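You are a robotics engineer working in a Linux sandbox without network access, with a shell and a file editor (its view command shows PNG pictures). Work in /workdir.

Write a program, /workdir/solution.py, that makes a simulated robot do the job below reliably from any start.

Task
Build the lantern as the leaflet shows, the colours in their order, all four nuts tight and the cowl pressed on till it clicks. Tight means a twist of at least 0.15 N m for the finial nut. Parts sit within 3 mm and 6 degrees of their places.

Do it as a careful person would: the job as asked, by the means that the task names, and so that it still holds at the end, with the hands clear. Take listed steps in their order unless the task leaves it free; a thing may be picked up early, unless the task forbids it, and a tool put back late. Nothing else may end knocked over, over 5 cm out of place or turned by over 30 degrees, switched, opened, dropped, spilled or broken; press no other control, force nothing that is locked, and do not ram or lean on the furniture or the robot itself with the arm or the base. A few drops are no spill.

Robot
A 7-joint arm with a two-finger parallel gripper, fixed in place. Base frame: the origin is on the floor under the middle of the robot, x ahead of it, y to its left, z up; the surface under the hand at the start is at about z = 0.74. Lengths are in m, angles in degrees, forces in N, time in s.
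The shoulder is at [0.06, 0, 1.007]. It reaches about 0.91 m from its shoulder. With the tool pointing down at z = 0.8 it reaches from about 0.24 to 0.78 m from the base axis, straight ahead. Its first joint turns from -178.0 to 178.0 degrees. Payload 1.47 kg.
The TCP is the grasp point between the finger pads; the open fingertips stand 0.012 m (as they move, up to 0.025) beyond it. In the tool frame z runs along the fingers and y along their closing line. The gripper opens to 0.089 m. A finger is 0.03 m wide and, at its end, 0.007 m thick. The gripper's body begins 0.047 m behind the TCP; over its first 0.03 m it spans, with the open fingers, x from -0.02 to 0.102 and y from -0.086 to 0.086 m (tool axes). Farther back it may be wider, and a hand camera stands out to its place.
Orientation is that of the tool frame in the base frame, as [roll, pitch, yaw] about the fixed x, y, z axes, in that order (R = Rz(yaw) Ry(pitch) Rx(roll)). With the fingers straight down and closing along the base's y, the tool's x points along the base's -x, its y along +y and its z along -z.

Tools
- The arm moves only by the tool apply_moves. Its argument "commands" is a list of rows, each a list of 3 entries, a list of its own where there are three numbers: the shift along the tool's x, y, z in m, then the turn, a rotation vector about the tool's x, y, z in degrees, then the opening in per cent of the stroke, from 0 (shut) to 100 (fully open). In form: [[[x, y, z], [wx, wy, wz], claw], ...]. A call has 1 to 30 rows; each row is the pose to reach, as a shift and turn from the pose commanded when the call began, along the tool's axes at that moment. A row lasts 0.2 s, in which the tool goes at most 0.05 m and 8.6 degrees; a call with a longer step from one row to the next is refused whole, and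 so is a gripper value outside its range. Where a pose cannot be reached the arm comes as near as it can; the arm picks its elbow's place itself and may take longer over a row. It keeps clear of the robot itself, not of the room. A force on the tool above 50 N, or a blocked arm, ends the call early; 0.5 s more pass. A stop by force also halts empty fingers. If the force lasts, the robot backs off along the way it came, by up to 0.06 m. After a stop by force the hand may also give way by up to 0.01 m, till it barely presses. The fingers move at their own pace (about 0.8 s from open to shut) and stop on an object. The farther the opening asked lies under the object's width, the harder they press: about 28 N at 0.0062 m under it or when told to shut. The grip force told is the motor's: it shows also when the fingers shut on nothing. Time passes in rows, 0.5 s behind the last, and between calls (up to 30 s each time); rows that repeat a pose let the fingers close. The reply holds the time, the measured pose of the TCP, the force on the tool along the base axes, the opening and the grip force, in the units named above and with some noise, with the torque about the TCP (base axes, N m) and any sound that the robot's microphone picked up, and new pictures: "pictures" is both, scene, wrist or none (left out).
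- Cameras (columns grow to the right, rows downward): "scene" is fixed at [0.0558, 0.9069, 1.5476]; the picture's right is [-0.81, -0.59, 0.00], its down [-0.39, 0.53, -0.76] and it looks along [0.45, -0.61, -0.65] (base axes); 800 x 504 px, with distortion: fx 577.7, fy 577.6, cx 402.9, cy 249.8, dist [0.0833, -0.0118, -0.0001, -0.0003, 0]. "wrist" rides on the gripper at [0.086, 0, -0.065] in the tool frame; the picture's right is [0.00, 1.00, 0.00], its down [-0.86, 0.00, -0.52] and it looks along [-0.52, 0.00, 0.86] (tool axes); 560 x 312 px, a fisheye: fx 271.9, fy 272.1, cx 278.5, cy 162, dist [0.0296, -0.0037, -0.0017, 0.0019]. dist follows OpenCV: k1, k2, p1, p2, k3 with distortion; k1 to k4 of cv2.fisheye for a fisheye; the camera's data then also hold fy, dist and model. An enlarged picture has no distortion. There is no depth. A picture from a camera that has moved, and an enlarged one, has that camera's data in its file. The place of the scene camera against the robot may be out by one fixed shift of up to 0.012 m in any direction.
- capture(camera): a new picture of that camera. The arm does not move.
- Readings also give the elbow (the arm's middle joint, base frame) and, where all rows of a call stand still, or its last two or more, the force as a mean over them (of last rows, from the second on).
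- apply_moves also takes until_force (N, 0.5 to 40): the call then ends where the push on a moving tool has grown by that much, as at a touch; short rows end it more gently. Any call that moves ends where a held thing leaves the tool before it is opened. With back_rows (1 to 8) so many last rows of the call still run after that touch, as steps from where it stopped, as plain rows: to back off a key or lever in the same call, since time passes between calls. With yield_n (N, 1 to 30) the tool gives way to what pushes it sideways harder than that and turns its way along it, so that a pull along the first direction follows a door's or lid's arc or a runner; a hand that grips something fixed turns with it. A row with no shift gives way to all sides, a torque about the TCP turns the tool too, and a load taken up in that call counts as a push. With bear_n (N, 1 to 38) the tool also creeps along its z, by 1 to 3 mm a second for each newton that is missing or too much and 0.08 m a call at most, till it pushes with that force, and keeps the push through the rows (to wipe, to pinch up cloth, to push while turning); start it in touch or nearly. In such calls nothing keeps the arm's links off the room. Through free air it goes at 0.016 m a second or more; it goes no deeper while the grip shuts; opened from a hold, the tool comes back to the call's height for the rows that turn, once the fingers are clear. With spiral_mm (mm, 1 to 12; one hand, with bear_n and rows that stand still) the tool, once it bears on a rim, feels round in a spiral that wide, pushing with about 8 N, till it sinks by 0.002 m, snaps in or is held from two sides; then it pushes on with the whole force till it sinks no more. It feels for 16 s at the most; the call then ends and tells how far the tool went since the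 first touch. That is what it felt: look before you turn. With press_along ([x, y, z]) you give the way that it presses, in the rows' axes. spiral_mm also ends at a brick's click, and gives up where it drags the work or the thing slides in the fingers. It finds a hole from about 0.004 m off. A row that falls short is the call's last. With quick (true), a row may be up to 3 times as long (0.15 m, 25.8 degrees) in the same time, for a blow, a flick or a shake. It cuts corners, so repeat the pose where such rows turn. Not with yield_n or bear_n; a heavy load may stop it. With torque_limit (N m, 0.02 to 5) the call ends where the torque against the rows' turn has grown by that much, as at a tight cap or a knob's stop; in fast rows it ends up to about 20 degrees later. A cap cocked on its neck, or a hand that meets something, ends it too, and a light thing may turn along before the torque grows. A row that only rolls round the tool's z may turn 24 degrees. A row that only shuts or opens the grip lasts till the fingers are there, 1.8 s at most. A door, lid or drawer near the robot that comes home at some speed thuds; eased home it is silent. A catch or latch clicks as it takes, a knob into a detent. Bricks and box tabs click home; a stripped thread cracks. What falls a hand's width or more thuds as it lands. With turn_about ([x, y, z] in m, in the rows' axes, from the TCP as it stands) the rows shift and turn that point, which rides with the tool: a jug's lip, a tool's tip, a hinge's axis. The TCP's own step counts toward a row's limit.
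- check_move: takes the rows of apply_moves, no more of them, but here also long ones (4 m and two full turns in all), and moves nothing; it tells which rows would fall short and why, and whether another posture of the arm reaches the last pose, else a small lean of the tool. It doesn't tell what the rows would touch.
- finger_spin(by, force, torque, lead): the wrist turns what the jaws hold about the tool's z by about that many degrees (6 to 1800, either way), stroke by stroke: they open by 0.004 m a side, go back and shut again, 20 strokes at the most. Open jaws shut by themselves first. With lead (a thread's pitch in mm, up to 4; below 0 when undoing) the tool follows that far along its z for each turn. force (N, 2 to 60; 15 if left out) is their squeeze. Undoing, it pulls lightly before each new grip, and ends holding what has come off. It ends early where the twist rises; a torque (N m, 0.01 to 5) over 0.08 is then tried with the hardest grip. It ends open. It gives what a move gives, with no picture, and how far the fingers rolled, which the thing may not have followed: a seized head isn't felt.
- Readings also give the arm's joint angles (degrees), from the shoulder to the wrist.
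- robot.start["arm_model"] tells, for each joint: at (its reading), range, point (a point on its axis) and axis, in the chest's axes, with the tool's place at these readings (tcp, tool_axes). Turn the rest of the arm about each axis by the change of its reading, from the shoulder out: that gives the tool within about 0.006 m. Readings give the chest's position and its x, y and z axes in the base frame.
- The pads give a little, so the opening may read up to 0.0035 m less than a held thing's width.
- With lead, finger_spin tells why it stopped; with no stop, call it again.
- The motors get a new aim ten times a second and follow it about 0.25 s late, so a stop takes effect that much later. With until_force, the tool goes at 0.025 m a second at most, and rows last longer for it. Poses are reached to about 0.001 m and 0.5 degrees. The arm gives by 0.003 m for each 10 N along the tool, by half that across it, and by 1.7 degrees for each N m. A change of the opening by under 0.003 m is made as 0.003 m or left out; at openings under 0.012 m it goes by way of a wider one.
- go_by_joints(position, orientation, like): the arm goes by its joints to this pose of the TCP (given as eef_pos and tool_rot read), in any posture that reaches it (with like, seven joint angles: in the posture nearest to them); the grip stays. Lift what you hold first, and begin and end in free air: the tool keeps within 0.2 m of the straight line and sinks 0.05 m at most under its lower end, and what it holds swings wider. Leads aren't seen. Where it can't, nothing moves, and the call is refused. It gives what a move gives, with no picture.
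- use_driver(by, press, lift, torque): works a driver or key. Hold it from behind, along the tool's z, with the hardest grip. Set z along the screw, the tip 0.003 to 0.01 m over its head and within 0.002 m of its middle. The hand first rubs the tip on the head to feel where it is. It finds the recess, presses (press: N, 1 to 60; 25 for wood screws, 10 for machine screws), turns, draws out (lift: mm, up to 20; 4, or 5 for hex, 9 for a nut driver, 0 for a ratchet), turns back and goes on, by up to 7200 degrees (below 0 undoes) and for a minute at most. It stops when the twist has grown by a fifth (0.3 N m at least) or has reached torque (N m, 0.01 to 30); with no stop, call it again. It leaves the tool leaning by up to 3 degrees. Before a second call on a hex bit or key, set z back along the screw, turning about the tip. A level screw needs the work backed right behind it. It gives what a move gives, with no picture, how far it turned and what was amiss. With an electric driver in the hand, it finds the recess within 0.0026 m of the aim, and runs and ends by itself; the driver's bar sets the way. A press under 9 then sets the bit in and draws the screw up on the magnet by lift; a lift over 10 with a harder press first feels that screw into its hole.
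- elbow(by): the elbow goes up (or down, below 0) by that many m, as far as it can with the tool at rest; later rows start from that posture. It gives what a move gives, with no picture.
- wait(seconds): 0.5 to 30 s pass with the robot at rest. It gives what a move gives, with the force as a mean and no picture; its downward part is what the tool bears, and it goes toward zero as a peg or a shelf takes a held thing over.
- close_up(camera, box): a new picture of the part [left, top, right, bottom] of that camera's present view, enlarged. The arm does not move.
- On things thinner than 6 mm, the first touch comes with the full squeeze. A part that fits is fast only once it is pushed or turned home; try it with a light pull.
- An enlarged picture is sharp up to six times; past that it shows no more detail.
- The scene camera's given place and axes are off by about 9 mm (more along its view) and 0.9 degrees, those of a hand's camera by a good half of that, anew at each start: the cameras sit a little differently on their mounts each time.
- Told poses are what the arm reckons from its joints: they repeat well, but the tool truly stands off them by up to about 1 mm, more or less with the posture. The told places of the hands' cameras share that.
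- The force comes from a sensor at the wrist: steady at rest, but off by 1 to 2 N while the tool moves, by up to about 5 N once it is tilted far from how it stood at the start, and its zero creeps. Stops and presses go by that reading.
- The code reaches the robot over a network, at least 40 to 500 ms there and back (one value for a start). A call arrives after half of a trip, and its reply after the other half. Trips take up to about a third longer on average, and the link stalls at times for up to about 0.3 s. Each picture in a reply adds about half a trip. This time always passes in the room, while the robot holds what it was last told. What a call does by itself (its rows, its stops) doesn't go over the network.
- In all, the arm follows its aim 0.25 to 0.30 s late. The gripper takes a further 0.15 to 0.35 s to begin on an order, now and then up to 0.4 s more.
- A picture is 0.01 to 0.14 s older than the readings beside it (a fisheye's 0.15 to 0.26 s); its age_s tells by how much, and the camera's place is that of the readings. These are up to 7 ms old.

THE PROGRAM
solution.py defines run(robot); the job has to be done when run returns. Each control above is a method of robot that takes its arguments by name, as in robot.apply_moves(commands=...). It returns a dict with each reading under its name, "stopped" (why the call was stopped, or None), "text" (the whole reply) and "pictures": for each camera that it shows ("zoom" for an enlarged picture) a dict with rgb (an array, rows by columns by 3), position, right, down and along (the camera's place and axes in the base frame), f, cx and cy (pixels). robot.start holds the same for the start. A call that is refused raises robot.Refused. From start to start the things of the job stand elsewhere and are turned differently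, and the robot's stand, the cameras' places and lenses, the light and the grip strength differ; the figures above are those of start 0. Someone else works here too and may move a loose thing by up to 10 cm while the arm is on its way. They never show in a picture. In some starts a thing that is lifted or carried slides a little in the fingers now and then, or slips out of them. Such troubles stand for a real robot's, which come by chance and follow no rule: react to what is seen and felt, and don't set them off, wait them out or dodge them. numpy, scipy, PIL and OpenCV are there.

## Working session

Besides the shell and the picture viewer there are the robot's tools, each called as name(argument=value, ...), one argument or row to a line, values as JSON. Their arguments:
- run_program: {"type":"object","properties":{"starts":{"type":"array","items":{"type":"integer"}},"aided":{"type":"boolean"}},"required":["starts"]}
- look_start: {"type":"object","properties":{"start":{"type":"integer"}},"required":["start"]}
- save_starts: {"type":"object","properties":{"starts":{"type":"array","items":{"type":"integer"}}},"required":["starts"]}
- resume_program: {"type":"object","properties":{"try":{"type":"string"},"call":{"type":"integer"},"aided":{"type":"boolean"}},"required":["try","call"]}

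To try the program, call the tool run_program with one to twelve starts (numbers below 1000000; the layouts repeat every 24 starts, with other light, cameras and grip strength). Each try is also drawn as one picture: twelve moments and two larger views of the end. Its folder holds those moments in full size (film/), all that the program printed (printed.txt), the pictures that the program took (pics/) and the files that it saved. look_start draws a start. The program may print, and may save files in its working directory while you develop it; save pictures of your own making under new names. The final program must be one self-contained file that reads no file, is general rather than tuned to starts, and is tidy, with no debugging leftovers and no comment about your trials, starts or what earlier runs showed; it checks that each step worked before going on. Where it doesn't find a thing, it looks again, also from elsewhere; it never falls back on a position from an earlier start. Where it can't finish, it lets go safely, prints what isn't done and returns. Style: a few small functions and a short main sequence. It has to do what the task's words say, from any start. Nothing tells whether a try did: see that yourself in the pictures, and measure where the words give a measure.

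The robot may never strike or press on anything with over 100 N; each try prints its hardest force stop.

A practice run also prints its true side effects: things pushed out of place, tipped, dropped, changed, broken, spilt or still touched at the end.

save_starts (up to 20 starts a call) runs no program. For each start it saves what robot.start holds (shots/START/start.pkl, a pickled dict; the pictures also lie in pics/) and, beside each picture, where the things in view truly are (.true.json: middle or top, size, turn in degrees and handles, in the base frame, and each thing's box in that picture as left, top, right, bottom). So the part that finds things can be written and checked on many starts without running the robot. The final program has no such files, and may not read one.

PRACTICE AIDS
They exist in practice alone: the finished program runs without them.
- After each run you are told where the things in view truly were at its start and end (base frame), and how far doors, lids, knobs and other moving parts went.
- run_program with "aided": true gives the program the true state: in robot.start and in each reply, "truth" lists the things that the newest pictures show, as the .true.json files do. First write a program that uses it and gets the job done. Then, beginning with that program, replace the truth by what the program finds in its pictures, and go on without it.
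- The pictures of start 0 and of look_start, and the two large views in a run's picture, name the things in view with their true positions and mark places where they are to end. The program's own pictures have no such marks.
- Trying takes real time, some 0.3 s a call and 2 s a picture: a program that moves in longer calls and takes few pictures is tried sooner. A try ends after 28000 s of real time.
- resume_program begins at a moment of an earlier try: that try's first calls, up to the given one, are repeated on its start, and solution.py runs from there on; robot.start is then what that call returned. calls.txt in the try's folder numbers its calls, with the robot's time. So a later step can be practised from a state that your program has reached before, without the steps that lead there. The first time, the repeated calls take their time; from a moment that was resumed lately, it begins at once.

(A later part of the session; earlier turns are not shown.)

```bash
cd /workdir && ls && ls src dev && cat dev/e23.py && cat dev/mky.sh final.sh mk.sh && wc -l src/*
```

```text
__pycache__
dev
final.sh
mk.sh
mont.py
pics
runs
shots
show.py
solution.py
src
start0
truth.py
v
dev:
c1.py
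c2.py
c3.py
c4.py
c5.py
catch.py
core0.py
drops.py
e1.py
e10.py
e11.py
e12.py
e13.py
e14.py
e15.py
e16.py
e17.py
e18.py
e19.py
e2.py
e20.py
e21.py
e22.py
e23.py
e3.py
e4.py
e5.py
e6.py
e7.py
e8.py
e9.py
ed.py
embed.py
fk.py
g1.py
lay24.txt
leaf21.npy
lib.py
m1.py
m2.py
m3.py
m4.py
m5.py
mkx.sh
mky.sh
runs24.txt
s1.py
s10.py
s11.py
s12.py
s13.py
s14.py
s15.py
s16.py
s16b.py
s17.py
s18.py
s19.py
s2.py
s20.py
s3.py
s4.py
s5.py
s6.py
s7.py
s8.py
s9.py
sh.py
sh2.py
slips.py
sum.py
t1.py
t2.py
t3.py
t4.py
vis0.py
x1.npy
x2.npy

src:
p0_debug.py
p1_geometry.py
p2_camera.py
p3_hand.py
p4_parts.py
p5_survey.py
p6_plan.py
p7_bench.py
p8_work.py
p9_main.py

real_insert = insert
SEEN = set()
import builtins
def insert(hand, bench, seat):
    n, kind = len(bench.fitted), hand.load.kind
    if n not in SEEN and kind.travel > 50:
        SEEN.add(n)
        if n in PUSH:
            change = np.r_[RNG.normal(size=2), 0]; change *= RNG.uniform(5, 9) * MM / norm(change)
            wrong = pose(change, (0, 0, RNG.uniform(-3, 3)))
            log("  NOTE fake push", (six(wrong) * ([1000] * 3 + [1] * 3)).round(2))
            seat = bench.base @ wrong @ inv(bench.base) @ seat; bench.base = bench.base @ wrong
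        else:
            a, r = RNG.uniform(0, 2 * np.pi), RNG.uniform(1.7, 3.0)
            if RNG.random() < 0.6: a = np.pi * RNG.integers(2)
            log("  NOTE fake error %.1f %.1f" % (r * np.cos(a), r * np.sin(a)))
            hand.load.held = pose((r * MM * np.cos(a), r * MM * np.sin(a), 0)) @ hand.load.held
    return real_insert(hand, bench, seat)

def run(robot):
    global RNG, PUSH
    robot = Spy(robot)
    hand = Hand(robot); bench = Bench(hand)
    RNG = np.random.default_rng(int(abs(robot.start["pictures"]["scene"]["f"]) * 100))
    PUSH = {int(RNG.integers(2, 6)), int(RNG.integers(6, 10))}
    try:
        for kind, seat in STEPS[:11]:
            do_step(hand, bench, kind, seat)
    except Exception:
        log("GAVE UP"); log(traceback.format_exc())
    hand.head_for(*climb(hand.aim, HIGH))
    dump()
#!/bin/sh
cd /workdir; python - $1 <<'P'
import sys
s=open('/workdir/src/p9_main.py').read()
open('/tmp/x.py','w').write(s[:s.index('def run(robot)')]+open(sys.argv[1]).read())
P
dev/mkx.sh /tmp/x.py
#!/bin/sh
cd /workdir; cat $(ls src/p[1-9]_*) | grep -v '#dbg$' > solution.py; python -m py_compile solution.py
#!/bin/sh
cd /workdir; cat src/p1_* src/p0_* $(ls src/p[2-9]_*) $1 > solution.py; python -m py_compile solution.py
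   38 src/p0_debug.py
  122 src/p1_geometry.py
  175 src/p2_camera.py
  154 src/p3_hand.py
  153 src/p4_parts.py
  142 src/p5_survey.py
  146 src/p6_plan.py
   82 src/p7_bench.py
  265 src/p8_work.py
   87 src/p9_main.py
 1364 total
```

```bash
cd /workdir && cat src/p8*
```

```text
# ---------------------------------------------------------------- taking and fitting parts

def travel(hand, goal):
    """Go up, across and down to the goal; where the hand has to lie flat, with the elbow raised,
    and where the robot's own stand is in the way, in another posture."""
    height = TABLE + 0.19 + (norm(hand.load.held[:3, 3]) if hand.load else 0.03)
    up, down = climb(hand.aim, height), climb(goal, height)[::-1] + [goal]
    across = [within_reach(frame) for frame in hand.path(up[-1], down[0], 0.1)]
    try:
        if to_polar(goal)[4] < 52:
            hand.glide(*up, *across, *down[1:])
        else:
            hand.glide(*up, *across)
            hand.call("elbow", by=0.3)
            hand.glide(*down)
    except OutOfReach:
        hand.change_posture(within_reach(at_height(goal, HIGH)))
        hand.glide(*down)


def look_at(hand, kind, frame, margin):
    """A picture enlarged to a part, with a margin in mm."""
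    corners = apply(frame, kind.outline)
    return hand.look((corners[:, None] + block(margin, margin, -margin, margin / 2)).reshape(-1, 3))


def freedom(kind, frame):
    """How far a loose part's pose may be out, along and about the axes of its spot."""
    if kind.period and askew(frame):
        return np.array([9, 9, 8, 0, 8, 8] if kind is POST else [9, 9, 8, 8, 8, 20])
    turn = 45 if kind is POST else 20 if kind.period else 22 * (abs(frame[2, 2]) < 0.98)
    return np.array([9, 9, 1, 0, 0, turn])


def recognise(views, kind, guess):
    """How strongly the pictures speak for a part near the guess, their best support, and its pose."""
    spread, spot, span = freedom(kind, guess), kind.spot(guess, TABLE), 30 if kind is ROOF else 14
    seen, support = locate(views[:1], kind.shape, guess, (span, span, 0, 0, 0, spread[5]), spread, spot)
    supports = [support] + [locate([view], kind.shape, seen, (0,) * 6, spread / 2, spot)[1] for view in views[1:]]
    if len(views) > 1:
        seen = locate(views, kind.shape, seen, (0,) * 6, spread, spot)[0]
    weight = sum(share * len(edge_points(view, kind.shape, seen)[0]) ** 0.5 for view, share in zip(views, supports))
    log("    lean %.0f heading %.0f weight %.1f" % (lean(seen), heading(seen), weight), np.round(supports, 2), level=2)  #dbg
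    return weight, max(supports), seen if askew(guess) else at_height(seen, guess[2, 3])


def inspect(hand, bench, kind, frame):
    """Look at a loose part from above, and also from the side if it may have fallen over.
    Returns its pose and the first picture."""
    spot = kind.spot(frame, bench.top)
    bearing, distance = to_polar(spot)[:2]
    top = spot[:3, 3] if fallen(frame) else apply(frame, np.array([[0, 0, kind.band[0] * MM]]))[0]
    stations, guesses, views = [(bearing, np.clip((distance - 0.35) * 150, 0, 30))], [frame], []
    if kind in PANES:
        stations = [(bearing + wrap(heading(frame) + 90 - bearing, 180), 45 * (distance > 0.6))]
    elif kind in bench.upset:
        guesses += [like @ kind.resting(angle) for angle in kind.leans
                    for like in likenesses(spot, (kind.period or 45) if angle % 180 else 360)]
    if len(guesses) > 1 or askew(frame):
        stations.append((bearing + np.copysign(80, wrap(bearing - to_polar(bench.base)[0])), -8))
    for yaw, tilt in stations:
        with suppress(OutOfReach):
            travel(hand, within_reach(viewpoint(top, max(0.22, 1.05 - top[2]), yaw, tilt)))
        views.append(look_at(hand, kind, frame, 20 + 10 * (len(stations) > 1)))
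    _, support, seen = max((recognise(views, kind, guess) for guess in guesses), key=lambda fit: fit[0])
    note(hand, "inspect", views[0], kind, seen, support)  #dbg
    if support < (0.45 if fallen(seen) else 0.25):
        bench.doubts.append(spot[:3, 3])
        raise Setback(f"the {kind.name} is not where it was seen")
    return seen, views[0]


def take(hand, bench, kind, frame, seat):
    """Grip a loose part and lift it free."""
    hand.straighten()
    frame, first_view = inspect(hand, bench, kind, frame)
    price, yaw, tilt, frame = best_grasp(kind, frame, seat, bench.obstacles())
    log("  grasp price %.1f roll %.0f tilt %.0f lean %.0f" % (price, wrap(yaw - to_polar(frame)[0]), tilt, lean(frame)))  #dbg
    if price >= HOPELESS:
        bench.doubts.append(kind.spot(frame, bench.top)[:3, 3])
        raise Setback(f"the hand cannot get at the {kind.name}")
    yaw -= heading(frame)
    hand.opening = (kind.width + 14) * MM
    travel(hand, grasp(kind, frame, heading(frame) + yaw, tilt) @ pose((0, 0, -0.025 - kind.slack)))
    view, spot = look_at(hand, kind, frame, 10), kind.spot(frame, bench.top)
    spread = np.minimum(freedom(kind, frame), (2, 2, 0.7, 0, 2, 2))
    seen, support = locate([view], kind.shape, frame, (0, 4, 0, 0, 0, 3) if kind in PANES else (0,) * 6, spread, spot)
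    note(hand, "near", view, kind, seen, support)  #dbg
    if support < 0.22:
        raise Setback(f"the {kind.name} has been moved")
    frame = at_height(locate([first_view, view], kind.shape, seen, (0,) * 6, spread, spot)[0], frame[2, 3])
    if not hand.feel(grasp(kind, frame, heading(frame) + yaw, tilt), 7):
        raise Setback(f"the fingers met something at the {kind.name}")
    hand.set_opening(0, pause=2)
    log("  closed", hand.width, hand.reply["finger_force"], hand.reply["wrist_force"], level=2)  #dbg
    if abs(hand.width / MM - kind.width + 0.5) > 2:
        raise Setback(f"the {kind.name} was not gripped")
    held = centred(inv(hand.pose) @ frame)
    hand.load = Load(kind, held if kind is ROOF else squared(held), frame)
    hand.glide(raised(hand.aim, kind.lift * MM), step=0.012)


def centred(held):
    """The pose of a gripped part once the pads have pushed it to their middle."""
    return pose((0, -held[1, 3], 0)) @ held


def squared(held):
    """The pose of a gripped part once the pads have laid it flat against themselves."""
    turn = Rotation.align_vectors([[0, np.sign(held[1, 1]), 0]], [held[:3, 1]])[0]
    return centred(pose(turn=turn.as_rotvec(degrees=True)) @ held)


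def check_grip(hand):
    if hand.width < hand.load.kind.width * MM / 2:
        raise Setback(f"the {hand.load.kind.name} has slipped out")


def check_slide(hand):
    """See how far the part has slid in the fingers, and allow for it; returns how far that is."""
    load = hand.load
    kind, guess = load.kind, hand.pose @ load.held
    view, pivot = look_at(hand, kind, guess, 15), pose(hand.pose[:3, 3], (0, 0, heading(hand.pose)))
    shape = [(style, ANY, corners) for style, _, corners in kind.shape]
    turn = 8 * (kind is ROOF)
    frame, support = locate([view], shape, raised(guess, -kind.slack / 2), (0, 0, kind.slack / MM / 2 + 3, 0, 0, turn),
                            (0.7, 0.3, 5, 0.3, 0.7, turn), pivot)
    note(hand, "hold", view, kind, frame, support)  #dbg
    log("    held change", (six(inv(guess) @ frame) * ([1000] * 3 + [1] * 3)).round(1), hand.width)  #dbg
    if support > 0.22:
        load.held = inv(hand.pose) @ (frame if kind is ROOF else at_height(guess, frame[2, 3]))
    return norm(apply(hand.pose @ load.held, kind.outline) - apply(guess, kind.outline), axis=1).max()


def load_above(hand, frame):
    """How far the load stands above the frame."""
    return (hand.pose @ hand.load.held)[2, 3] - frame[2, 3]


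def lower(hand, frame, force):
    """Lower the load till it bears; returns how far it stays above the frame."""
    hand.feel(raised(hand.aim, -load_above(hand, frame) - hand.load.kind.slack - 0.008), force)
    log("  down", force, (six(inv(frame) @ hand.pose @ hand.load.held) * ([1000] * 3 + [1] * 3)).round(1), hand.reply["wrist_force"], hand.reply["torque"], hand.reply.get("heard") or "")  #dbg
    check_grip(hand)
    return load_above(hand, frame)


def let_go(hand, kind):
    """Open the fingers and draw them back from the part."""
    hand.load = None
    hand.set_opening((kind.width + 12) * MM)
    hand.glide(hand.aim @ pose((0, 0, -0.015 - kind.slack)), step=0.015)


def set_down(hand, bench, frame):
    """Put the load down, but keep the hand off the table."""
    kind = hand.load.kind
    tool = above_table(raised(frame, -0.005) @ inv(hand.load.held), kind.width * MM, bench.top)
    travel(hand, raised(tool, kind.lift * MM + kind.slack + 0.008))
    check_grip(hand)
    hand.feel(tool, 4)
    log("  set down", (six(inv(frame) @ hand.pose @ hand.load.held) * ([1000] * 3 + [1] * 3)).round(1), hand.reply["wrist_force"], hand.reply["joint angles"])  #dbg
    let_go(hand, kind)


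def put_aside(hand, bench):
    """Put the load on a free spot, or else back where it was; returns its pose."""
    load = hand.load
    price, frame = best_parking(load, bench.free_spots(), bench.obstacles())
    log("  park %.1f lean %.0f" % (price, lean(frame)), to_polar(frame @ inv(load.held)).round(2))  #dbg
    frame = frame if price < HOPELESS else load.origin
    set_down(hand, bench, frame)
    return frame


def catch_thread(hand):
    """Turn the held nut while bearing on it; tells whether it then withstands a light pull."""
    turns = [hand.aim @ pose(turn=(0, 0, max(0, 15 * k))) for k in range(-5, 7)]
    hand.call("apply_moves", commands=hand.rows(turns), bear_n=5)
    height = hand.pose[2, 3]
    hand.call("apply_moves", commands=hand.rows([raised(hand.aim, k * MM) for k in (2, 4, 6, 6)]), until_force=9)
    log("  pull %.1f" % ((hand.pose[2, 3] - height) / MM), hand.reply["wrist_force"], hand.reply["stopped"])  #dbg
    return hand.pose[2, 3] - height < 0.0015


def ease_in(hand, seat):
    """Lower a tall load slowly into its seat's mouth, as a hard touch would swing it in the fingers.
    Tells whether it got in."""
    entered = hand.feel(raised(hand.aim, (hand.load.kind.travel - 8) * MM - load_above(hand, seat)), 5, step=0.0015)
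    log("  down", 5, (six(inv(seat) @ hand.pose @ hand.load.held) * ([1000] * 3 + [1] * 3)).round(1), hand.reply["wrist_force"], hand.reply["torque"]) if not entered else None  #dbg
    check_grip(hand)
    return entered


def sink(hand, seat, height):
    """Lower the load into its seat from this height, and once more if it turns out to have slid in
    the fingers. Tells whether it got there."""
    kind = hand.load.kind
    allowed = kind.slack if kind in PANES else (kind.proud + 2) * MM
    for _ in range(2):
        hand.glide(at_height(seat @ inv(hand.load.held), height))
        entered = kind.travel < 50 or ease_in(hand, seat)
        sunk = entered and (lower(hand, seat, 6) < allowed or lower(hand, seat, 12) < allowed)
        if sunk and (kind is not NUT or catch_thread(hand)):
            return True
        hand.glide(at_height(hand.aim, height), step=0.012)
        if not entered or kind in PANES or check_slide(hand) < 0.5 * MM:
            break
    return False


def insert(hand, bench, seat):
    """Put the load into its seat, trying a little to each side where it catches."""
    kind = hand.load.kind
    _, seat = best_seating(kind, seat, hand.load.held, bench.obstacles())
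    log("  seat price %.1f" % _, to_polar(seat @ inv(hand.load.held)).round(2))  #dbg
    travel(hand, raised(seat, (kind.travel + 3) * MM + kind.slack) @ inv(hand.load.held))
    check_grip(hand)
    height = hand.aim[2, 3]
    for offset in np.vstack([np.zeros(3), ring(1.2, 0, count=4), ring(2.4, 0, count=8)]):
        if sink(hand, seat @ pose(offset), height):
            return seat
    bench.pushed = True
    raise Setback(f"the {kind.name} does not go into its seat")


def press(hand, kind, seat, force):
    """Press on a part's top with the fingertips; returns how far it stands above its seat."""
    top = raised(seat, kind.outline[:, 2].max() + finger_reach(kind.gap * MM) + MM)[:3, 3]
    tool = tool_pose(top, heading(hand.aim) + 180)
    hand.glide(at_height(hand.aim, max(hand.aim[2, 3], top[2] + kind.slack + 0.01)))
    hand.set_opening(kind.gap * MM)
    hand.glide(at_height(tool, hand.aim[2, 3]))
    over = hand.aim
    if not hand.feel(raised(tool, -0.005 - force * 0.0004), force, step=0.003):
        log("  stop at %.1f" % ((hand.pose[2, 3] - top[2]) / MM), hand.reply["wrist_force"], hand.reply.get("heard") or "")  #dbg
        hand.call("apply_moves", commands=hand.rows([hand.aim] * 6), bear_n=4)
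    above = hand.pose[2, 3] - top[2]
    log("  pressed %.1f" % (above / MM), hand.reply["wrist_force"], "snap" * ("snap" in hand.heard))  #dbg
    hand.call("apply_moves", commands=hand.rows(hand.path(hand.aim, over, 0.02) + [over] * 2))
    return above


def screw_down(hand, seat):
    """Spin the held nut down its rod till it is tight; returns how far it has turned."""
    hand.load, turned = None, 90
    for by in (360, 900, 720, 540, 540, 540):
        reply = hand.call("finger_spin", by=by, force=15, torque=0.18, lead=1.0)
        log("  spin", reply.get("fingers rolled"), reply.get("strokes"), reply["stopped"], reply.get("heard") or "", "t %.0f" % reply["t"])  #dbg
        hand.opening, turned = hand.width, turned + reply["fingers rolled"]
        if "twist" in (reply["stopped"] or ""):
            break
        if hand.width < NUT.width * MM / 2:
            raise Setback("the nut has fallen off its rod")
        if reply["stopped"]:
            raise DeadEnd("the nut could not be turned: " + reply["stopped"])
        hand.glide(grasp(NUT, raised(seat, max(NUT.proud - turned / 360, 0.5) * MM), heading(hand.aim) + 180, 0))
    else:
        raise DeadEnd("the nut does not tighten")
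    hand.call("finger_spin", by=30, force=60, torque=0.3)
    reply = hand.reply  #dbg
    log("  spin", reply.get("fingers rolled"), reply.get("strokes"), reply["stopped"], reply.get("heard") or "", "t %.0f" % reply["t"])  #dbg
    return turned
```

```bash
cd /workdir && cat src/p9* src/p7* src/p3*
```

```text
# ---------------------------------------------------------------- the job

def fetch(hand, bench, kind, seat):
    """Take a loose part in a grip that can seat it; on the way it may be righted and taken anew."""
    frame = bench.pop(kind)
    for _ in range(5):
        take(hand, bench, kind, frame, seat)
        crooked = askew(hand.load.origin) or kind is NUT and abs(to_polar(hand.pose)[4]) > 2
        if kind in PANES or not crooked and best_seating(kind, seat, hand.load.held, bench.obstacles())[0] < 60:
            return
        frame = put_aside(hand, bench)
    raise Setback(f"the {kind.name} could not be taken in a fitting grip")


def press_home(hand, kind, seat):
    """Press on a part that was let go, and make sure that it is home; the cowl has to click."""
    for force in (32, 38) if kind is COWL else (10, 20):
        above = press(hand, kind, seat, force)
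        if above < -0.004:
            raise Setback(f"the {kind.name} is not at its seat")
        if above < 0.0025 and (kind is not COWL or "snap" in hand.heard):
            return
    raise DeadEnd(f"the {kind.name} did not go home")


def fit(hand, bench, kind, seat):
    """Take a loose part and put it home."""
    fetch(hand, bench, kind, seat)
    hand.heard = ""
    seat = insert(hand, bench, seat)
    if kind is NUT:
        home = screw_down(hand, seat) > 360 * (NUT.proud - 1)
    else:
        home = abs(load_above(hand, seat)) < 0.002 and kind is not COWL
    let_go(hand, kind)
    if not home:
        press_home(hand, kind, seat)
    bench.fitted.append((kind, seat))


def free_hand(hand, bench):
    """Put back what is held, a post on the table rather than on its peg, and open the fingers."""
    load = hand.load
    if load and hand.width > load.kind.width * MM / 2:
        hand.head_for(*climb(hand.aim, TABLE + 0.25))
        hand.straighten()
        if load.kind is POST:
            put_aside(hand, bench)
        else:
            set_down(hand, bench, load.origin)
    hand.load = None
    hand.set_opening(max(hand.opening, hand.width + 0.012))


def do_step(hand, bench, kind, seat):
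    """Fit one part; after a setback, look over the table anew and try again."""
    log(kind.name.upper())  #dbg
    for attempt in range(10):
        try:
            if attempt or bench.base is None:
                free_hand(hand, bench)
                bench.survey()
                if attempt: log_truth(hand, kind)  #dbg
            return fit(hand, bench, kind, bench.base @ seat)
        except (Setback, hand.robot.Refused) as trouble:
            print(f"Setback with the {kind.name}: {trouble}")
            bench.upset.add(kind)
            log("SETBACK", trouble, hand.width, hand.reply.get("heard"), "t %.0f" % hand.reply["t"], (hand.pose[:3, 3] * 1000).round(), hand.load and ((hand.pose @ hand.load.held - hand.load.origin)[:3, 3] * 1000).round())  #dbg
    raise DeadEnd(f"the {kind.name} could not be fitted")


def run(robot):
    robot = Spy(robot)  #dbg
    hand = Hand(robot)
    bench = Bench(hand)
    try:
        for kind, seat in STEPS:
            do_step(hand, bench, kind, seat)
        print("The lantern is built.")
    except Exception as trouble:
        log("GAVE UP"); log(traceback.format_exc())  #dbg
        print(f"Stopped: {trouble}. Not fitted:", ", ".join(kind.name for kind, _ in STEPS[len(bench.fitted):]))
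        with suppress(Setback, robot.Refused):
            free_hand(hand, bench)
    with suppress(Setback, robot.Refused):
        hand.head_for(*climb(hand.aim, HIGH))
    dump()  #dbg
# ---------------------------------------------------------------- the workbench

class Bench:
    """What stands where: the base, the parts that are fitted, the loose ones, the leaflet and the racks."""

    def __init__(self, hand):
        self.hand = hand
        camera = camera_pose(hand.robot.start["pictures"]["scene"])
        self.centre = camera[:3, 3] + camera[:3, 2] * (TABLE - camera[2, 3]) / camera[2, 2]
        self.base, self.surveys = None, 0
        self.pushed = False         # whether the base may have been pushed out of its place
        self.loose, self.fitted = [], []
        self.leaflets, self.racks = [], []
        self.doubts = []            # places where a part seemed to be, but was not
        self.upset = set()          # the kinds of part that may have fallen over

    def survey(self):
        """Look over the table for all that is still to be fitted."""
        hand = self.hand
        hand.head_for(*climb(hand.aim, HIGH))
        hand.straighten()
        views = look_round(hand, self.centre, (0, 1, -1)[self.surveys % 3])
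        self.surveys += 1
        if self.base is None:
            self.set_out(views)
        elif self.pushed:
            self.check_base()
        survey = Survey(views, self.centre)
        survey.occupy(np.vstack([apply(self.base, BASE.bulk)] + self.leaflets))
        self.bare = survey.grid[::9, ::9][cv2.erode(survey.room, np.ones((31, 31)))[::9, ::9] > 0]
        wanted = [kind for kind, _ in STEPS[len(self.fitted):]]
        self.loose = []
        for kind in sorted(set(wanted), key=lambda kind: (not kind.rest, kind is not ROOF, -kind.width, kind.name)):
            if self.racks and not kind.rest and kind is not ROOF:
                survey.occupy(np.vstack(self.racks))
            self.loose += [(kind, raised(frame, self.top - TABLE))
                           for frame in survey.find(kind, wanted.count(kind), self.doubts)]
        self.racks = self.racks or [apply(frame, kind.stand) for kind, frame in self.loose if kind.rest]

    def set_out(self, views):
        """Find the base and the leaflet, and turn the base's x away from the robot."""
        survey = Survey(views, self.centre)
        bases, leaflets = survey.find(BASE, 1), survey.find(LEAFLET, 1)
        if not bases:
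            raise Setback("the base was not found")
        base = calibrate(self.hand, bases[0], views)
        self.base = min(likenesses(base, 90), key=lambda frame: abs(wrap(heading(frame) - to_polar(base)[0])))
        self.top = self.base[2, 3]
        self.leaflets = [apply(frame, LEAFLET.bulk) for frame in leaflets]
        for view in views:
            view.frame = camera_pose(view.picture) @ self.hand.camera_fix

    def check_base(self):
        """Find the base anew, where the tips of its rods still show."""
        views = circle_base(self.hand, self.base)
        base, support = locate(views, ROD_TIPS, self.base, (12, 12, 0, 0, 0, 6), (10, 10, 0, 0, 0, 5))
        log("  NOTE base", (six(inv(self.base) @ base) * ([1000] * 3 + [1] * 3)).round(2), "%.2f" % support)  #dbg
        self.base, self.pushed = base if support > 0.4 else self.base, False

    def obstacles(self):
        things = [(BASE, self.base)] + self.fitted + self.loose
        return np.vstack([apply(frame, kind.bulk) for kind, frame in things] + self.leaflets + self.racks)

    def free_spots(self):
        """Bare places in easy reach, the best first."""
        obstacles = self.obstacles()[::3, :2]

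        def price(spot):
            room = norm(obstacles - spot[:2], axis=1).min()
            return abs(norm((spot - SHOULDER)[:2]) - 0.52) + 0.3 * norm((spot - self.centre)[:2]) - 5 * min(room, 0.11)

        return [pose(spot + (0, 0, self.top)) for spot in sorted(self.bare, key=price)[:10]]

    def pop(self, kind):
        """Take the nearest loose part of a kind off the list; those that lie come last."""
        choices = [(to_polar(frame)[1] + fallen(frame), k)
                   for k, (other, frame) in enumerate(self.loose) if other is kind]
        if not choices:
            raise Setback(f"no {kind.name} was found")
        return self.loose.pop(min(choices)[1])[1]


# ---------------------------------------------------------------- the hand

def finger_reach(opening):
    """How far the fingertips stand beyond the TCP; the fingers swing on 55 mm links."""
    return np.sqrt(0.055 ** 2 - (opening / 2 - 0.0095) ** 2) - 0.030


def finger_boxes(opening):
    """The fingers and their links, as x, y and z ranges in the tool frame, in mm."""
    gap, tip = opening / 2 / MM, finger_reach(opening) / MM
    right = [((-15, 15), (gap, gap + 7.5), (tip - 28, tip)),
             ((-15, 15), (gap, gap + 19), (tip - 48, tip - 26)),
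             ((-18, 18), (gap, gap + 33), (tip - 60, tip - 42)),
             ((-18, 18), (gap, 0.8 * gap + 55), (-95, tip - 52))]
    return right + [(x, (-y[1], -y[0]), z) for x, y, z in right]


BODY_BOXES = [((-22, 22), (-50, 50), (-80, -47)), ((-36, 36), (-52, 52), (-125, -77)),
              ((-45, 45), (-45, 45), (-260, -125)), ((-62, -30), (-21, 21), (-130, -84)),
              ((70, 108), (-16, 16), (-95, -52)), ((35, 80), (-7, 7), (-125, -75))]


class Hand:
    """Moves the tool to poses of the base frame, and takes pictures with its camera."""

    def __init__(self, robot):
        self.robot, self.heard = robot, ""
        self.note(robot.start)
        self.aim = self.pose.copy()
        self.opening, self.load = STROKE, None
        self.lens = robot.start["pictures"]["wrist"]
        self.mount = inv(self.pose) @ camera_pose(self.lens)
        self.camera_fix = np.eye(4)

    def note(self, reply):
        self.reply, self.width = reply, reply["width"]
        self.heard += str(reply.get("heard", ""))
        self.pose = pose(reply["eef_pos"], Rotation.from_euler("xyz", reply["tool_rot"], True).as_rotvec(True))
        return reply

    def call(self, control, **arguments):
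        """Use a control that moves the tool by itself."""
        self.note(getattr(self.robot, control)(**arguments))
        self.aim = self.pose.copy()
        return self.reply

    def rows(self, path):
        changes = [six(inv(self.aim) @ frame) for frame in path]
        return [[list(change[:3]), list(change[3:]), 100 * self.opening / STROKE] for change in changes]

    def path(self, start, goal, step):
        """Poses on an arc round the shoulder, turning the way that the last joint allows."""
        first, last = to_polar(start), to_polar(goal)
        joint = self.reply["joint angles"][6]
        if start is self.aim:
            first[3] = wrap(first[3] + joint) - joint
        last[0] = first[0] + wrap(last[0] - first[0])
        bearing, distance, height, roll, tilt = last - first
        length = norm([np.radians(bearing) * max(first[1], last[1]), distance, height])
        count = int(max(length / step, norm([bearing + roll, tilt]) / 7.5)) + 1
        return [from_polar(*(first + (last - first) * k / count)) for k in range(1, count + 1)]

    def follow(self, path, **options):
        """Run through the poses; tells whether the tool got to the end."""
        while path:
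            count = 22 if len(path) > 30 or norm(six(inv(self.aim) @ path[-1])[3:]) > 120 else 30
            stretch, path = [self.aim] + path[:count], path[count:]
            self.note(self.robot.apply_moves(commands=self.rows(stretch[1:]), **options))
            log("    move", np.round(self.pose[:3, 3] / MM, 1), self.reply["wrist_force"], self.width, (self.reply["stopped"] or "")[:90], self.reply.get("heard", ""), level=2)  #dbg
            self.aim = stretch[-1]
            if "out of reach" in self.reply["text"]:
                log("  NOTE", self.reply["text"][self.reply["text"].index("out of reach"):][:200].replace("\n", "|"), self.reply["joint angles"])  #dbg
                self.aim = self.pose.copy()
                raise OutOfReach("the arm does not get there")
            if self.reply["stopped"]:
                self.aim = self.stopping_place(stretch)
                return False
        return True

    def stopping_place(self, stretch):
        """The pose on the stretch that lies nearest to the tool."""
        places = [a @ nudge(six(inv(a) @ b) * share) for a, b in zip(stretch, stretch[1:])
                  for share in np.linspace(0, 1, 21)]
        misses = [norm(six(inv(self.pose) @ place) * [1, 1, 1, MM, MM, MM]) for place in places]
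        return places[np.argmin(misses)] if min(misses) < 3 * MM else self.pose.copy()

    def glide(self, *goals, step=0.035):
        """Go through free air by way of the goals, and come to rest."""
        path, start = [], self.aim
        for goal in goals:
            path += self.path(start, goal, step)
            start = goal
        if not self.follow(path + [start] * 2):
            raise Setback("the arm was stopped: " + self.reply["stopped"])
        miss = six(inv(self.aim) @ self.pose)
        log("    miss", (miss * ([1000] * 3 + [1] * 3)).round(2), level=2)  #dbg
        if norm(miss[:3]) > 0.007 or norm(miss[3:]) > 3:
            self.aim = self.pose.copy()
            raise Setback("the arm fell short")
        self.aim = self.aim @ nudge(0.3 * miss)

    def head_for(self, *goals):
        """Glide as far toward the goals as the arm gets."""
        with suppress(Setback):
            self.glide(*goals, step=0.045)

    def change_posture(self, goal):
        """Rise, and go by the joints to a high goal: in a plain posture if that reaches it, else in any."""
        self.head_for(*climb(self.aim, HIGH))
        bearing, _, _, roll, _ = to_polar(goal)
        log("  NOTE posture", self.reply["joint angles"], self.reply["t"], to_polar(goal).round(2))  #dbg
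        angles = Rotation.from_matrix(goal[:3, :3]).as_euler("xyz", degrees=True)
        for wish in ({"like": [bearing, -5, 0, 105, 0, 80, -roll]}, {}):
            with suppress(self.robot.Refused):
                self.call("go_by_joints", position=list(goal[:3, 3]), orientation=list(angles), **wish)
                break
        log("  NOTE now", self.reply["joint angles"])  #dbg

    def straighten(self):
        """Where the elbow has strayed or the wrist has flipped, go back to the plain posture."""
        _, _, elbow, _, wrist, _, _ = self.reply["joint angles"]
        if max(abs(elbow), abs(wrist)) > 30:
            self.change_posture(from_polar(np.clip(to_polar(self.aim)[0], -90, 90), 0.45, HIGH, 0, 0))

    def feel(self, goal, force, step=0.004):
        """Go to the goal unless something resists with this force; tells whether the way was free."""
        return self.follow(self.path(self.aim, goal, step), until_force=force)

    def set_opening(self, opening, pause=0):
        """Open or shut the fingers, after a pause of so many rows."""
        rows = self.rows([self.aim] * pause)
        self.opening = float(np.clip(opening, 0, STROKE))
        self.note(self.robot.apply_moves(commands=rows + self.rows([self.aim])))

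    def look(self, points=None):
        """A picture of the hand's camera, enlarged to the given points if there are any."""
        if points is None:
            picture = self.robot.capture(camera="wrist")["pictures"]["wrist"]
        else:
            spots = View(self.lens, self.pose @ self.mount @ self.camera_fix).pixels(points)
            size = np.array(self.lens["rgb"].shape[1::-1])
            low = np.clip(spots.min(axis=0), 0, size - 40)
            high = np.clip(spots.max(axis=0), low + 40, size)
            picture = self.robot.close_up(camera="wrist", box=[int(v) for v in (*low, *high)])["pictures"]["zoom"]
            picture = shrunk(picture, 600)
        view = View(picture, camera_pose(picture) @ self.camera_fix)
        view.tool = camera_pose(picture) @ inv(self.mount)
        margin = (-7, 7) if points is None else (-0.5, 0.5)
        for box in finger_boxes(self.width):
            view.cover(apply(view.tool, lattice(*np.add(box, margin), step=15)))
        keep(view, self)  #dbg
        return view
```

run_program(
  starts=[116,84,85,86,87,88],
  aided=true,
)

```text
start 116: the program ran to its end; ended at 1033 s after 409 calls; force stops 0; side effects: none; picture: runs/057_start116/film.png
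truly, at the start (base frame, m): candle socket middle [0.827, -0.072, 0.75], turned 79.0 degrees; votive candle middle [0.468, 0.04, 0.767], turned -96.0 degrees; corner post middle [0.611, -0.057, 0.818], turned -82.0 degrees; blue pane middle [0.634, 0.313, 0.802], turned -85.0 degrees; corner post middle [0.619, -0.117, 0.818], turned -82.0 degrees; yellow pane middle [0.534, 0.305, 0.802], turned -85.0 degrees; corner post middle [0.627, -0.176, 0.818], turned -82.0 degrees; red pane middle [0.684, 0.317, 0.802], turned -85.0 degrees; corner post middle [0.635, -0.236, 0.818], turned -82.0 degrees; green pane middle [0.584, 0.309, 0.802], turned -85.0 degrees; lantern roof middle [0.637, 0.525, 0.766], turned -54.0 degrees; finial nut middle [0.743, 0.135, 0.749], turned -17.0 degrees; finial nut middle [0.466, -0.075, 0.749], turned -39.0 degrees; finial nut middle [0.525, -0.101, 0.749], turned 5.0 degrees; finial nut middle [0.507, -0.354, 0.749], turned 82.0 degrees; chimney cowl middle [0.441, -0.339, 0.753], turned -9.0 degrees
truly, at the end (base frame, m): votive candle middle [0.6, 0.101, 0.785], turned -66.0 degrees; corner post middle [0.648, 0.148, 0.807], turned 0.0 degrees; blue pane middle [0.553, 0.101, 0.809], turned -90.0 degrees; corner post middle [0.552, 0.149, 0.807], turned 0.0 degrees; corner post middle [0.552, 0.052, 0.807], turned -91.0 degrees; green pane middle [0.601, 0.149, 0.809], turned 180.0 degrees; lantern roof middle [0.6, 0.1, 0.885], turned -90.0 degrees; finial nut middle [0.743, 0.135, 0.749], turned -17.0 degrees; finial nut middle [0.466, -0.075, 0.749], turned -39.0 degrees; finial nut middle [0.525, -0.101, 0.749], turned 5.0 degrees; finial nut middle [0.507, -0.354, 0.749], turned 82.0 degrees; chimney cowl middle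 [0.441, -0.339, 0.753], turned -9.0 degrees; lantern base middle [0.6, 0.1, 0.807], turned -90.0 degrees; slotted block middle [0.605, 0.311, 0.756], turned -85.0 degrees; post block middle [0.623, -0.147, 0.77], turned -82.0 degrees
Setback with the post: the post does not go into its seat
Setback with the green pane: the green pane does not go into its seat

start 84: the program ran to its end; ended at 4490 s after 2166 calls; force stops 0; side effects: lantern roof is still touched; picture: runs/057_start84/film.png
truly, at the start (base frame, m): candle socket middle [0.535, 0.037, 0.75], turned 12.0 degrees; votive candle middle [0.62, 0.024, 0.767], turned 68.0 degrees; corner post middle [0.734, 0.027, 0.818], turned -78.0 degrees; blue pane middle [0.645, 0.395, 0.802], turned -90.0 degrees; corner post middle [0.747, -0.032, 0.818], turned -78.0 degrees; yellow pane middle [0.545, 0.395, 0.802], turned -90.0 degrees; corner post middle [0.76, -0.09, 0.818], turned -78.0 degrees; red pane middle [0.695, 0.395, 0.802], turned -90.0 degrees; corner post middle [0.773, -0.149, 0.818], turned -78.0 degrees; green pane middle [0.595, 0.395, 0.802], turned -90.0 degrees; lantern roof middle [0.61, 0.599, 0.766], turned -142.0 degrees; finial nut middle [0.49, 0.266, 0.749], turned 131.0 degrees; finial nut middle [0.537, 0.29, 0.749], turned -92.0 degrees; finial nut middle [0.613, -0.092, 0.749], turned 79.0 degrees; finial nut middle [0.714, -0.241, 0.749], turned 162.0 degrees; chimney cowl middle [0.588, -0.222, 0.753], turned 146.0 degrees
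truly, at the end (base frame, m): candle socket middle [0.65, 0.2, 0.764], turned 13.0 degrees; votive candle middle [0.649, 0.201, 0.785], turned 54.0 degrees; corner post middle [0.699, 0.248, 0.807], turned 1.0 degrees; blue pane middle [0.602, 0.202, 0.809], turned -89.0 degrees; corner post middle [0.699, 0.152, 0.807], turned 0.0 degrees; yellow pane middle [0.652, 0.152, 0.809], turned -180.0 degrees; corner post middle [0.602, 0.249, 0.807], turned -90.0 degrees; red pane middle [0.699, 0.201, 0.809], turned -90.0 degrees; corner post middle [0.602, 0.152, 0.807], turned -93.0 degrees; green pane middle [0.65, 0.248, 0.809], turned 180.0 degrees; lantern roof middle [0.652, 0.208, 1.066], turned -87.0 degrees; finial nut middle [0.49, 0.266, 0.749], turned 131.0 degrees; finial nut middle [0.537, 0.29, 0.749], turned -92.0 degrees; finial nut middle [0.613, -0.092, 0.749], turned 79.0 degrees; finial nut middle [0.714, -0.241, 0.749], turned 162.0 degrees; chimney cowl middle [0.588, -0.222, 0.753], turned 146.0 degrees
Setback with the post: the post does not go into its seat
Setback with the blue pane: the blue pane does not go into its seat
Setback with the blue pane: the blue pane does not go into its seat
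Setback with the blue pane: the blue pane does not go into its seat
Setback with the blue pane: the blue pane does not go into its seat
Setback with the blue pane: the blue pane does not go into its seat
Setback with the roof: the roof does not go into its seat
Setback with the roof: the roof does not go into its seat
Setback with the roof: the roof does not go into its seat
Setback with the roof: the roof has been moved
Setback with the roof: the roof does not go into its seat
Setback with the roof: the roof does not go into its seat
Setback with the roof: the roof does not go into its seat
Setback with the roof: the roof does not go into its seat
Setback with the roof: the roof does not go into its seat
Setback with the roof: the roof does not go into its seat

start 85: the program ran to its end; ended at 1256 s after 599 calls; force stops 0; side effects: none; picture: runs/057_start85/film.png
truly, at the start (base frame, m): candle socket middle [0.365, 0.311, 0.75], turned 170.0 degrees; votive candle middle [0.286, 0.035, 0.767], turned -31.0 degrees; corner post middle [0.687, 0.083, 0.818], turned -83.0 degrees; blue pane middle [0.489, 0.432, 0.802], turned -78.0 degrees; corner post middle [0.695, 0.023, 0.818], turned -83.0 degrees; yellow pane middle [0.391, 0.412, 0.802], turned -78.0 degrees; corner post middle [0.703, -0.036, 0.818], turned -83.0 degrees; red pane middle [0.538, 0.443, 0.802], turned -78.0 degrees; corner post middle [0.71, -0.096, 0.818], turned -83.0 degrees; green pane middle [0.44, 0.422, 0.802], turned -78.0 degrees; lantern roof middle [0.595, 0.611, 0.766], turned 12.0 degrees; finial nut middle [0.511, 0.086, 0.749], turned 125.0 degrees; finial nut middle [0.647, 0.181, 0.749], turned 36.0 degrees; finial nut middle [0.371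, 0.114, 0.749], turned -121.0 degrees; finial nut middle [0.495, -0.032, 0.749], turned -141.0 degrees; chimney cowl middle [0.367, 0.04, 0.753], turned 0.0 degrees
truly, at the end (base frame, m): votive candle middle [0.5, 0.2, 0.785], turned -31.0 degrees; corner post middle [0.548, 0.248, 0.807], turned 1.0 degrees; blue pane middle [0.486, 0.431, 0.802], turned -78.0 degrees; corner post middle [0.548, 0.152, 0.807], turned -2.0 degrees; yellow pane middle [0.391, 0.412, 0.802], turned -78.0 degrees; corner post middle [0.451, 0.248, 0.807], turned 0.0 degrees; red pane middle [0.512, 0.437, 0.812], turned -78.0 degrees; corner post middle [0.452, 0.152, 0.807], turned -90.0 degrees; green pane middle [0.499, 0.248, 0.809], turned -180.0 degrees; lantern roof middle [0.595, 0.611, 0.766], turned 12.0 degrees; finial nut middle [0.511, 0.086, 0.749], turned 125.0 degrees; finial nut middle [0.647, 0.181, 0.749], turned 36.0 degrees; finial nut middle [0.371, 0.114, 0.749], turned -121.0 degrees; finial nut middle [0.495, -0.032, 0.749], turned -141.0 degrees; chimney cowl middle [0.367, 0.04, 0.753], turned 0.0 degrees; slotted block middle [0.464, 0.427, 0.756], turned -78.0 degrees
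Setback with the post: the post does not go into its seat
Setback with the post: the arm was stopped: stopped in row 6: the held thing left the tool; the commanded pose is now the measured one
Setback with the post: the arm was stopped: stopped in row 6: the held thing left the tool; the commanded pose is now the measured one
Setback with the red pane: the red pane does not go into its seat
Setback with the red pane: the red pane is not where it was seen
Setback with the red pane: the red pane has been moved
Setback with the red pane: the red pane is not where it was seen
Setback with the red pane: the red pane is not where it was seen
Setback with the red pane: the red pane has been moved
Setback with the red pane: the red pane is not where it was seen
Setback with the red pane: the red pane is not where it was seen
Setback with the red pane: the red pane has been moved
Setback with the red pane: the red pane has been moved

start 86: the program ran to its end; ended at 2397 s after 1048 calls; force stops 0; side effects: none; picture: runs/057_start86/film.png
truly, at the start (base frame, m): candle socket middle [0.333, 0.311, 0.75], turned -143.0 degrees; votive candle middle [0.329, 0.224, 0.767], turned -116.0 degrees; corner post middle [0.691, 0.132, 0.818], turned -89.0 degrees; blue pane middle [0.482, 0.424, 0.802], turned -87.0 degrees; corner post middle [0.692, 0.072, 0.818], turned -89.0 degrees; yellow pane middle [0.382, 0.419, 0.802], turned -87.0 degrees; corner post middle [0.692, 0.012, 0.818], turned -89.0 degrees; red pane middle [0.532, 0.427, 0.802], turned -87.0 degrees; corner post middle [0.693, -0.048, 0.818], turned -89.0 degrees; green pane middle [0.432, 0.421, 0.802], turned -87.0 degrees; lantern roof middle [0.484, 0.658, 0.766],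 turned -84.0 degrees; finial nut middle [0.625, -0.093, 0.749], turned -17.0 degrees; finial nut middle [0.525, -0.147, 0.749], turned 31.0 degrees; finial nut middle [0.505, -0.062, 0.749], turned 96.0 degrees; finial nut middle [0.426, 0.046, 0.749], turned -179.0 degrees; chimney cowl middle [0.425, -0.086, 0.753], turned -172.0 degrees
truly, at the end (base frame, m): candle socket middle [0.499, 0.25, 0.764], turned 127.0 degrees; votive candle middle [0.5, 0.25, 0.785], turned -146.0 degrees; corner post middle [0.453, 0.298, 0.807], turned -90.0 degrees; blue pane middle [0.482, 0.424, 0.802], turned -87.0 degrees; corner post middle [0.548, 0.202, 0.807], turned 180.0 degrees; yellow pane middle [0.379, 0.418, 0.802], turned -87.0 degrees; corner post middle [0.452, 0.202, 0.807], turned -90.0 degrees; red pane middle [0.529, 0.427, 0.802], turned -87.0 degrees; corner post middle [0.549, 0.298, 0.807], turned -90.0 degrees; green pane middle [0.456, 0.42, 0.812], turned -87.0 degrees; lantern roof middle [0.484, 0.658, 0.766], turned -84.0 degrees; finial nut middle [0.625, -0.093, 0.749], turned -17.0 degrees; finial nut middle [0.525, -0.147, 0.749], turned 31.0 degrees; finial nut middle [0.505, -0.062, 0.749], turned 96.0 degrees; finial nut middle [0.426, 0.046, 0.749], turned -179.0 degrees; chimney cowl middle [0.425, -0.086, 0.753], turned -172.0 degrees
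Setback with the post: the arm was stopped: stopped in row 10: the held thing left the tool; the commanded pose is now the measured one
Setback with the post: the post does not go into its seat
Setback with the post: the hand cannot get at the post
Setback with the green pane: the green pane does not go into its seat
Setback with the green pane: the green pane does not go into its seat
Setback with the green pane: the green pane does not go into its seat
Setback with the green pane: the arm was stopped: stopped in row 5: the held thing left the tool; the commanded pose is now the measured one
Setback with the green pane: the green pane does not go into its seat
Setback with the green pane: the green pane does not go into its seat
Setback with the green pane: the green pane does not go into its seat
Setback with the green pane: the green pane does not go into its seat
Setback with the green pane: the green pane does not go into its seat
Setback with the green pane: the green pane is not where it was seen

start 87: the program ran to its end; ended at 1536 s after 636 calls; force stops 0; side effects: none; picture: runs/057_start87/film.png
truly, at the start (base frame, m): candle socket middle [0.408, 0.042, 0.75], turned 159.0 degrees; votive candle middle [0.543, -0.252, 0.767], turned -173.0 degrees; corner post middle [0.639, 0.043, 0.818], turned -93.0 degrees; blue pane middle [0.642, 0.426, 0.802], turned -81.0 degrees; corner post middle [0.635, -0.017, 0.818], turned -93.0 degrees; yellow pane middle [0.543, 0.411, 0.802], turned -81.0 degrees; corner post middle [0.632, -0.077, 0.818], turned -93.0 degrees; red pane middle [0.692, 0.434, 0.802], turned -81.0 degrees; corner post middle [0.629, -0.137, 0.818], turned -93.0 degrees; green pane middle [0.593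, 0.418, 0.802], turned -81.0 degrees; lantern roof middle [0.569, 0.598, 0.766], turned 161.0 degrees; finial nut middle [0.795, -0.108, 0.749], turned -104.0 degrees; finial nut middle [0.685, 0.192, 0.749], turned -167.0 degrees; finial nut middle [0.515, -0.021, 0.749], turned -160.0 degrees; finial nut middle [0.649, -0.206, 0.749], turned 133.0 degrees; chimney cowl middle [0.46, -0.086, 0.753], turned -134.0 degrees
truly, at the end (base frame, m): votive candle middle [0.551, 0.2, 0.785], turned -129.0 degrees; corner post middle [0.502, 0.248, 0.807], turned -89.0 degrees; blue pane middle [0.501, 0.201, 0.809], turned -90.0 degrees; corner post middle [0.598, 0.249, 0.807], turned 180.0 degrees; corner post middle [0.502, 0.152, 0.807], turned -90.0 degrees; green pane middle [0.551, 0.249, 0.809], turned -180.0 degrees; lantern roof middle [0.551, 0.2, 0.885], turned 90.0 degrees; finial nut middle [0.795, -0.108, 0.749], turned -104.0 degrees; finial nut middle [0.685, 0.192, 0.749], turned -167.0 degrees; finial nut middle [0.515, -0.021, 0.749], turned -160.0 degrees; finial nut middle [0.649, -0.206, 0.749], turned 133.0 degrees; chimney cowl middle [0.46, -0.086, 0.753], turned -134.0 degrees; lantern base middle [0.55, 0.2, 0.807], turned -90.0 degrees; slotted block middle [0.617, 0.422, 0.756], turned -81.0 degrees; post block middle [0.634, -0.047, 0.77], turned -93.0 degrees
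Setback with the post: the post does not go into its seat
Setback with the blue pane: the blue pane does not go into its seat
Setback with the blue pane: the blue pane does not go into its seat
Setback with the blue pane: the blue pane does not go into its seat

start 88: the program ran to its end; ended at 1540 s after 597 calls; force stops 0; side effects: none; picture: runs/057_start88/film.png
truly, at the start (base frame, m): candle socket middle [0.716, 0.047, 0.75], turned -44.0 degrees; votive candle middle [0.412, -0.367, 0.767], turned -93.0 degrees; corner post middle [0.665, -0.089, 0.818], turned -89.0 degrees; blue pane middle [0.641, 0.327, 0.802], turned -100.0 degrees; corner post middle [0.666, -0.149, 0.818], turned -89.0 degrees; yellow pane middle [0.542, 0.345, 0.802], turned -100.0 degrees; corner post middle [0.668, -0.209, 0.818], turned -89.0 degrees; red pane middle [0.69, 0.318, 0.802], turned -100.0 degrees; corner post middle [0.669, -0.269, 0.818], turned -89.0 degrees; green pane middle [0.591, 0.336, 0.802], turned -100.0 degrees; lantern roof middle [0.52, 0.513, 0.766], turned -8.0 degrees; finial nut middle [0.548, -0.1, 0.749], turned 133.0 degrees; finial nut middle [0.591, -0.05, 0.749], turned 111.0 degrees; finial nut middle [0.416, 0.175, 0.749], turned -61.0 degrees; finial nut middle [0.755, -0.333, 0.749], turned -34.0 degrees; chimney cowl middle [0.544, -0.183, 0.753], turned -165.0 degrees
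truly, at the end (base frame, m): corner post middle [0.599, 0.148, 0.807], turned 0.0 degrees; blue pane middle [0.639, 0.328, 0.802], turned -100.0 degrees; corner post middle [0.598, 0.052, 0.807], turned 0.0 degrees; yellow pane middle [0.543, 0.345, 0.802], turned -100.0 degrees; corner post middle [0.503, 0.148, 0.807], turned 0.0 degrees; red pane middle [0.665, 0.324, 0.812], turned -100.0 degrees; corner post middle [0.502, 0.052, 0.807], turned -90.0 degrees; green pane middle [0.551, 0.149, 0.809], turned 180.0 degrees; lantern roof middle [0.52, 0.513, 0.766], turned -8.0 degrees; finial nut middle [0.548, -0.1, 0.749], turned 133.0 degrees; finial nut middle [0.591, -0.05, 0.749], turned 111.0 degrees; finial nut middle [0.416, 0.175, 0.749], turned -61.0 degrees; finial nut middle [0.755, -0.333, 0.749], turned -34.0 degrees; chimney cowl middle [0.544, -0.183, 0.753], turned -165.0 degrees; slotted block middle [0.617, 0.332, 0.756], turned -100.0 degrees; lantern base middle [0.55, 0.1, 0.807], turned -90.0 degrees
Setback with the post: the post does not go into its seat
Setback with the red pane: the red pane does not go into its seat
Setback with the red pane: the red pane does not go into its seat
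Setback with the red pane: the red pane has been moved
Setback with the red pane: the red pane is not where it was seen
Setback with the red pane: no red pane was found
Setback with the red pane: no red pane was found
Setback with the red pane: the red pane is not where it was seen
Setback with the red pane: no red pane was found
Setback with the red pane: no red pane was found
Setback with the red pane: the red pane is not where it was seen
```

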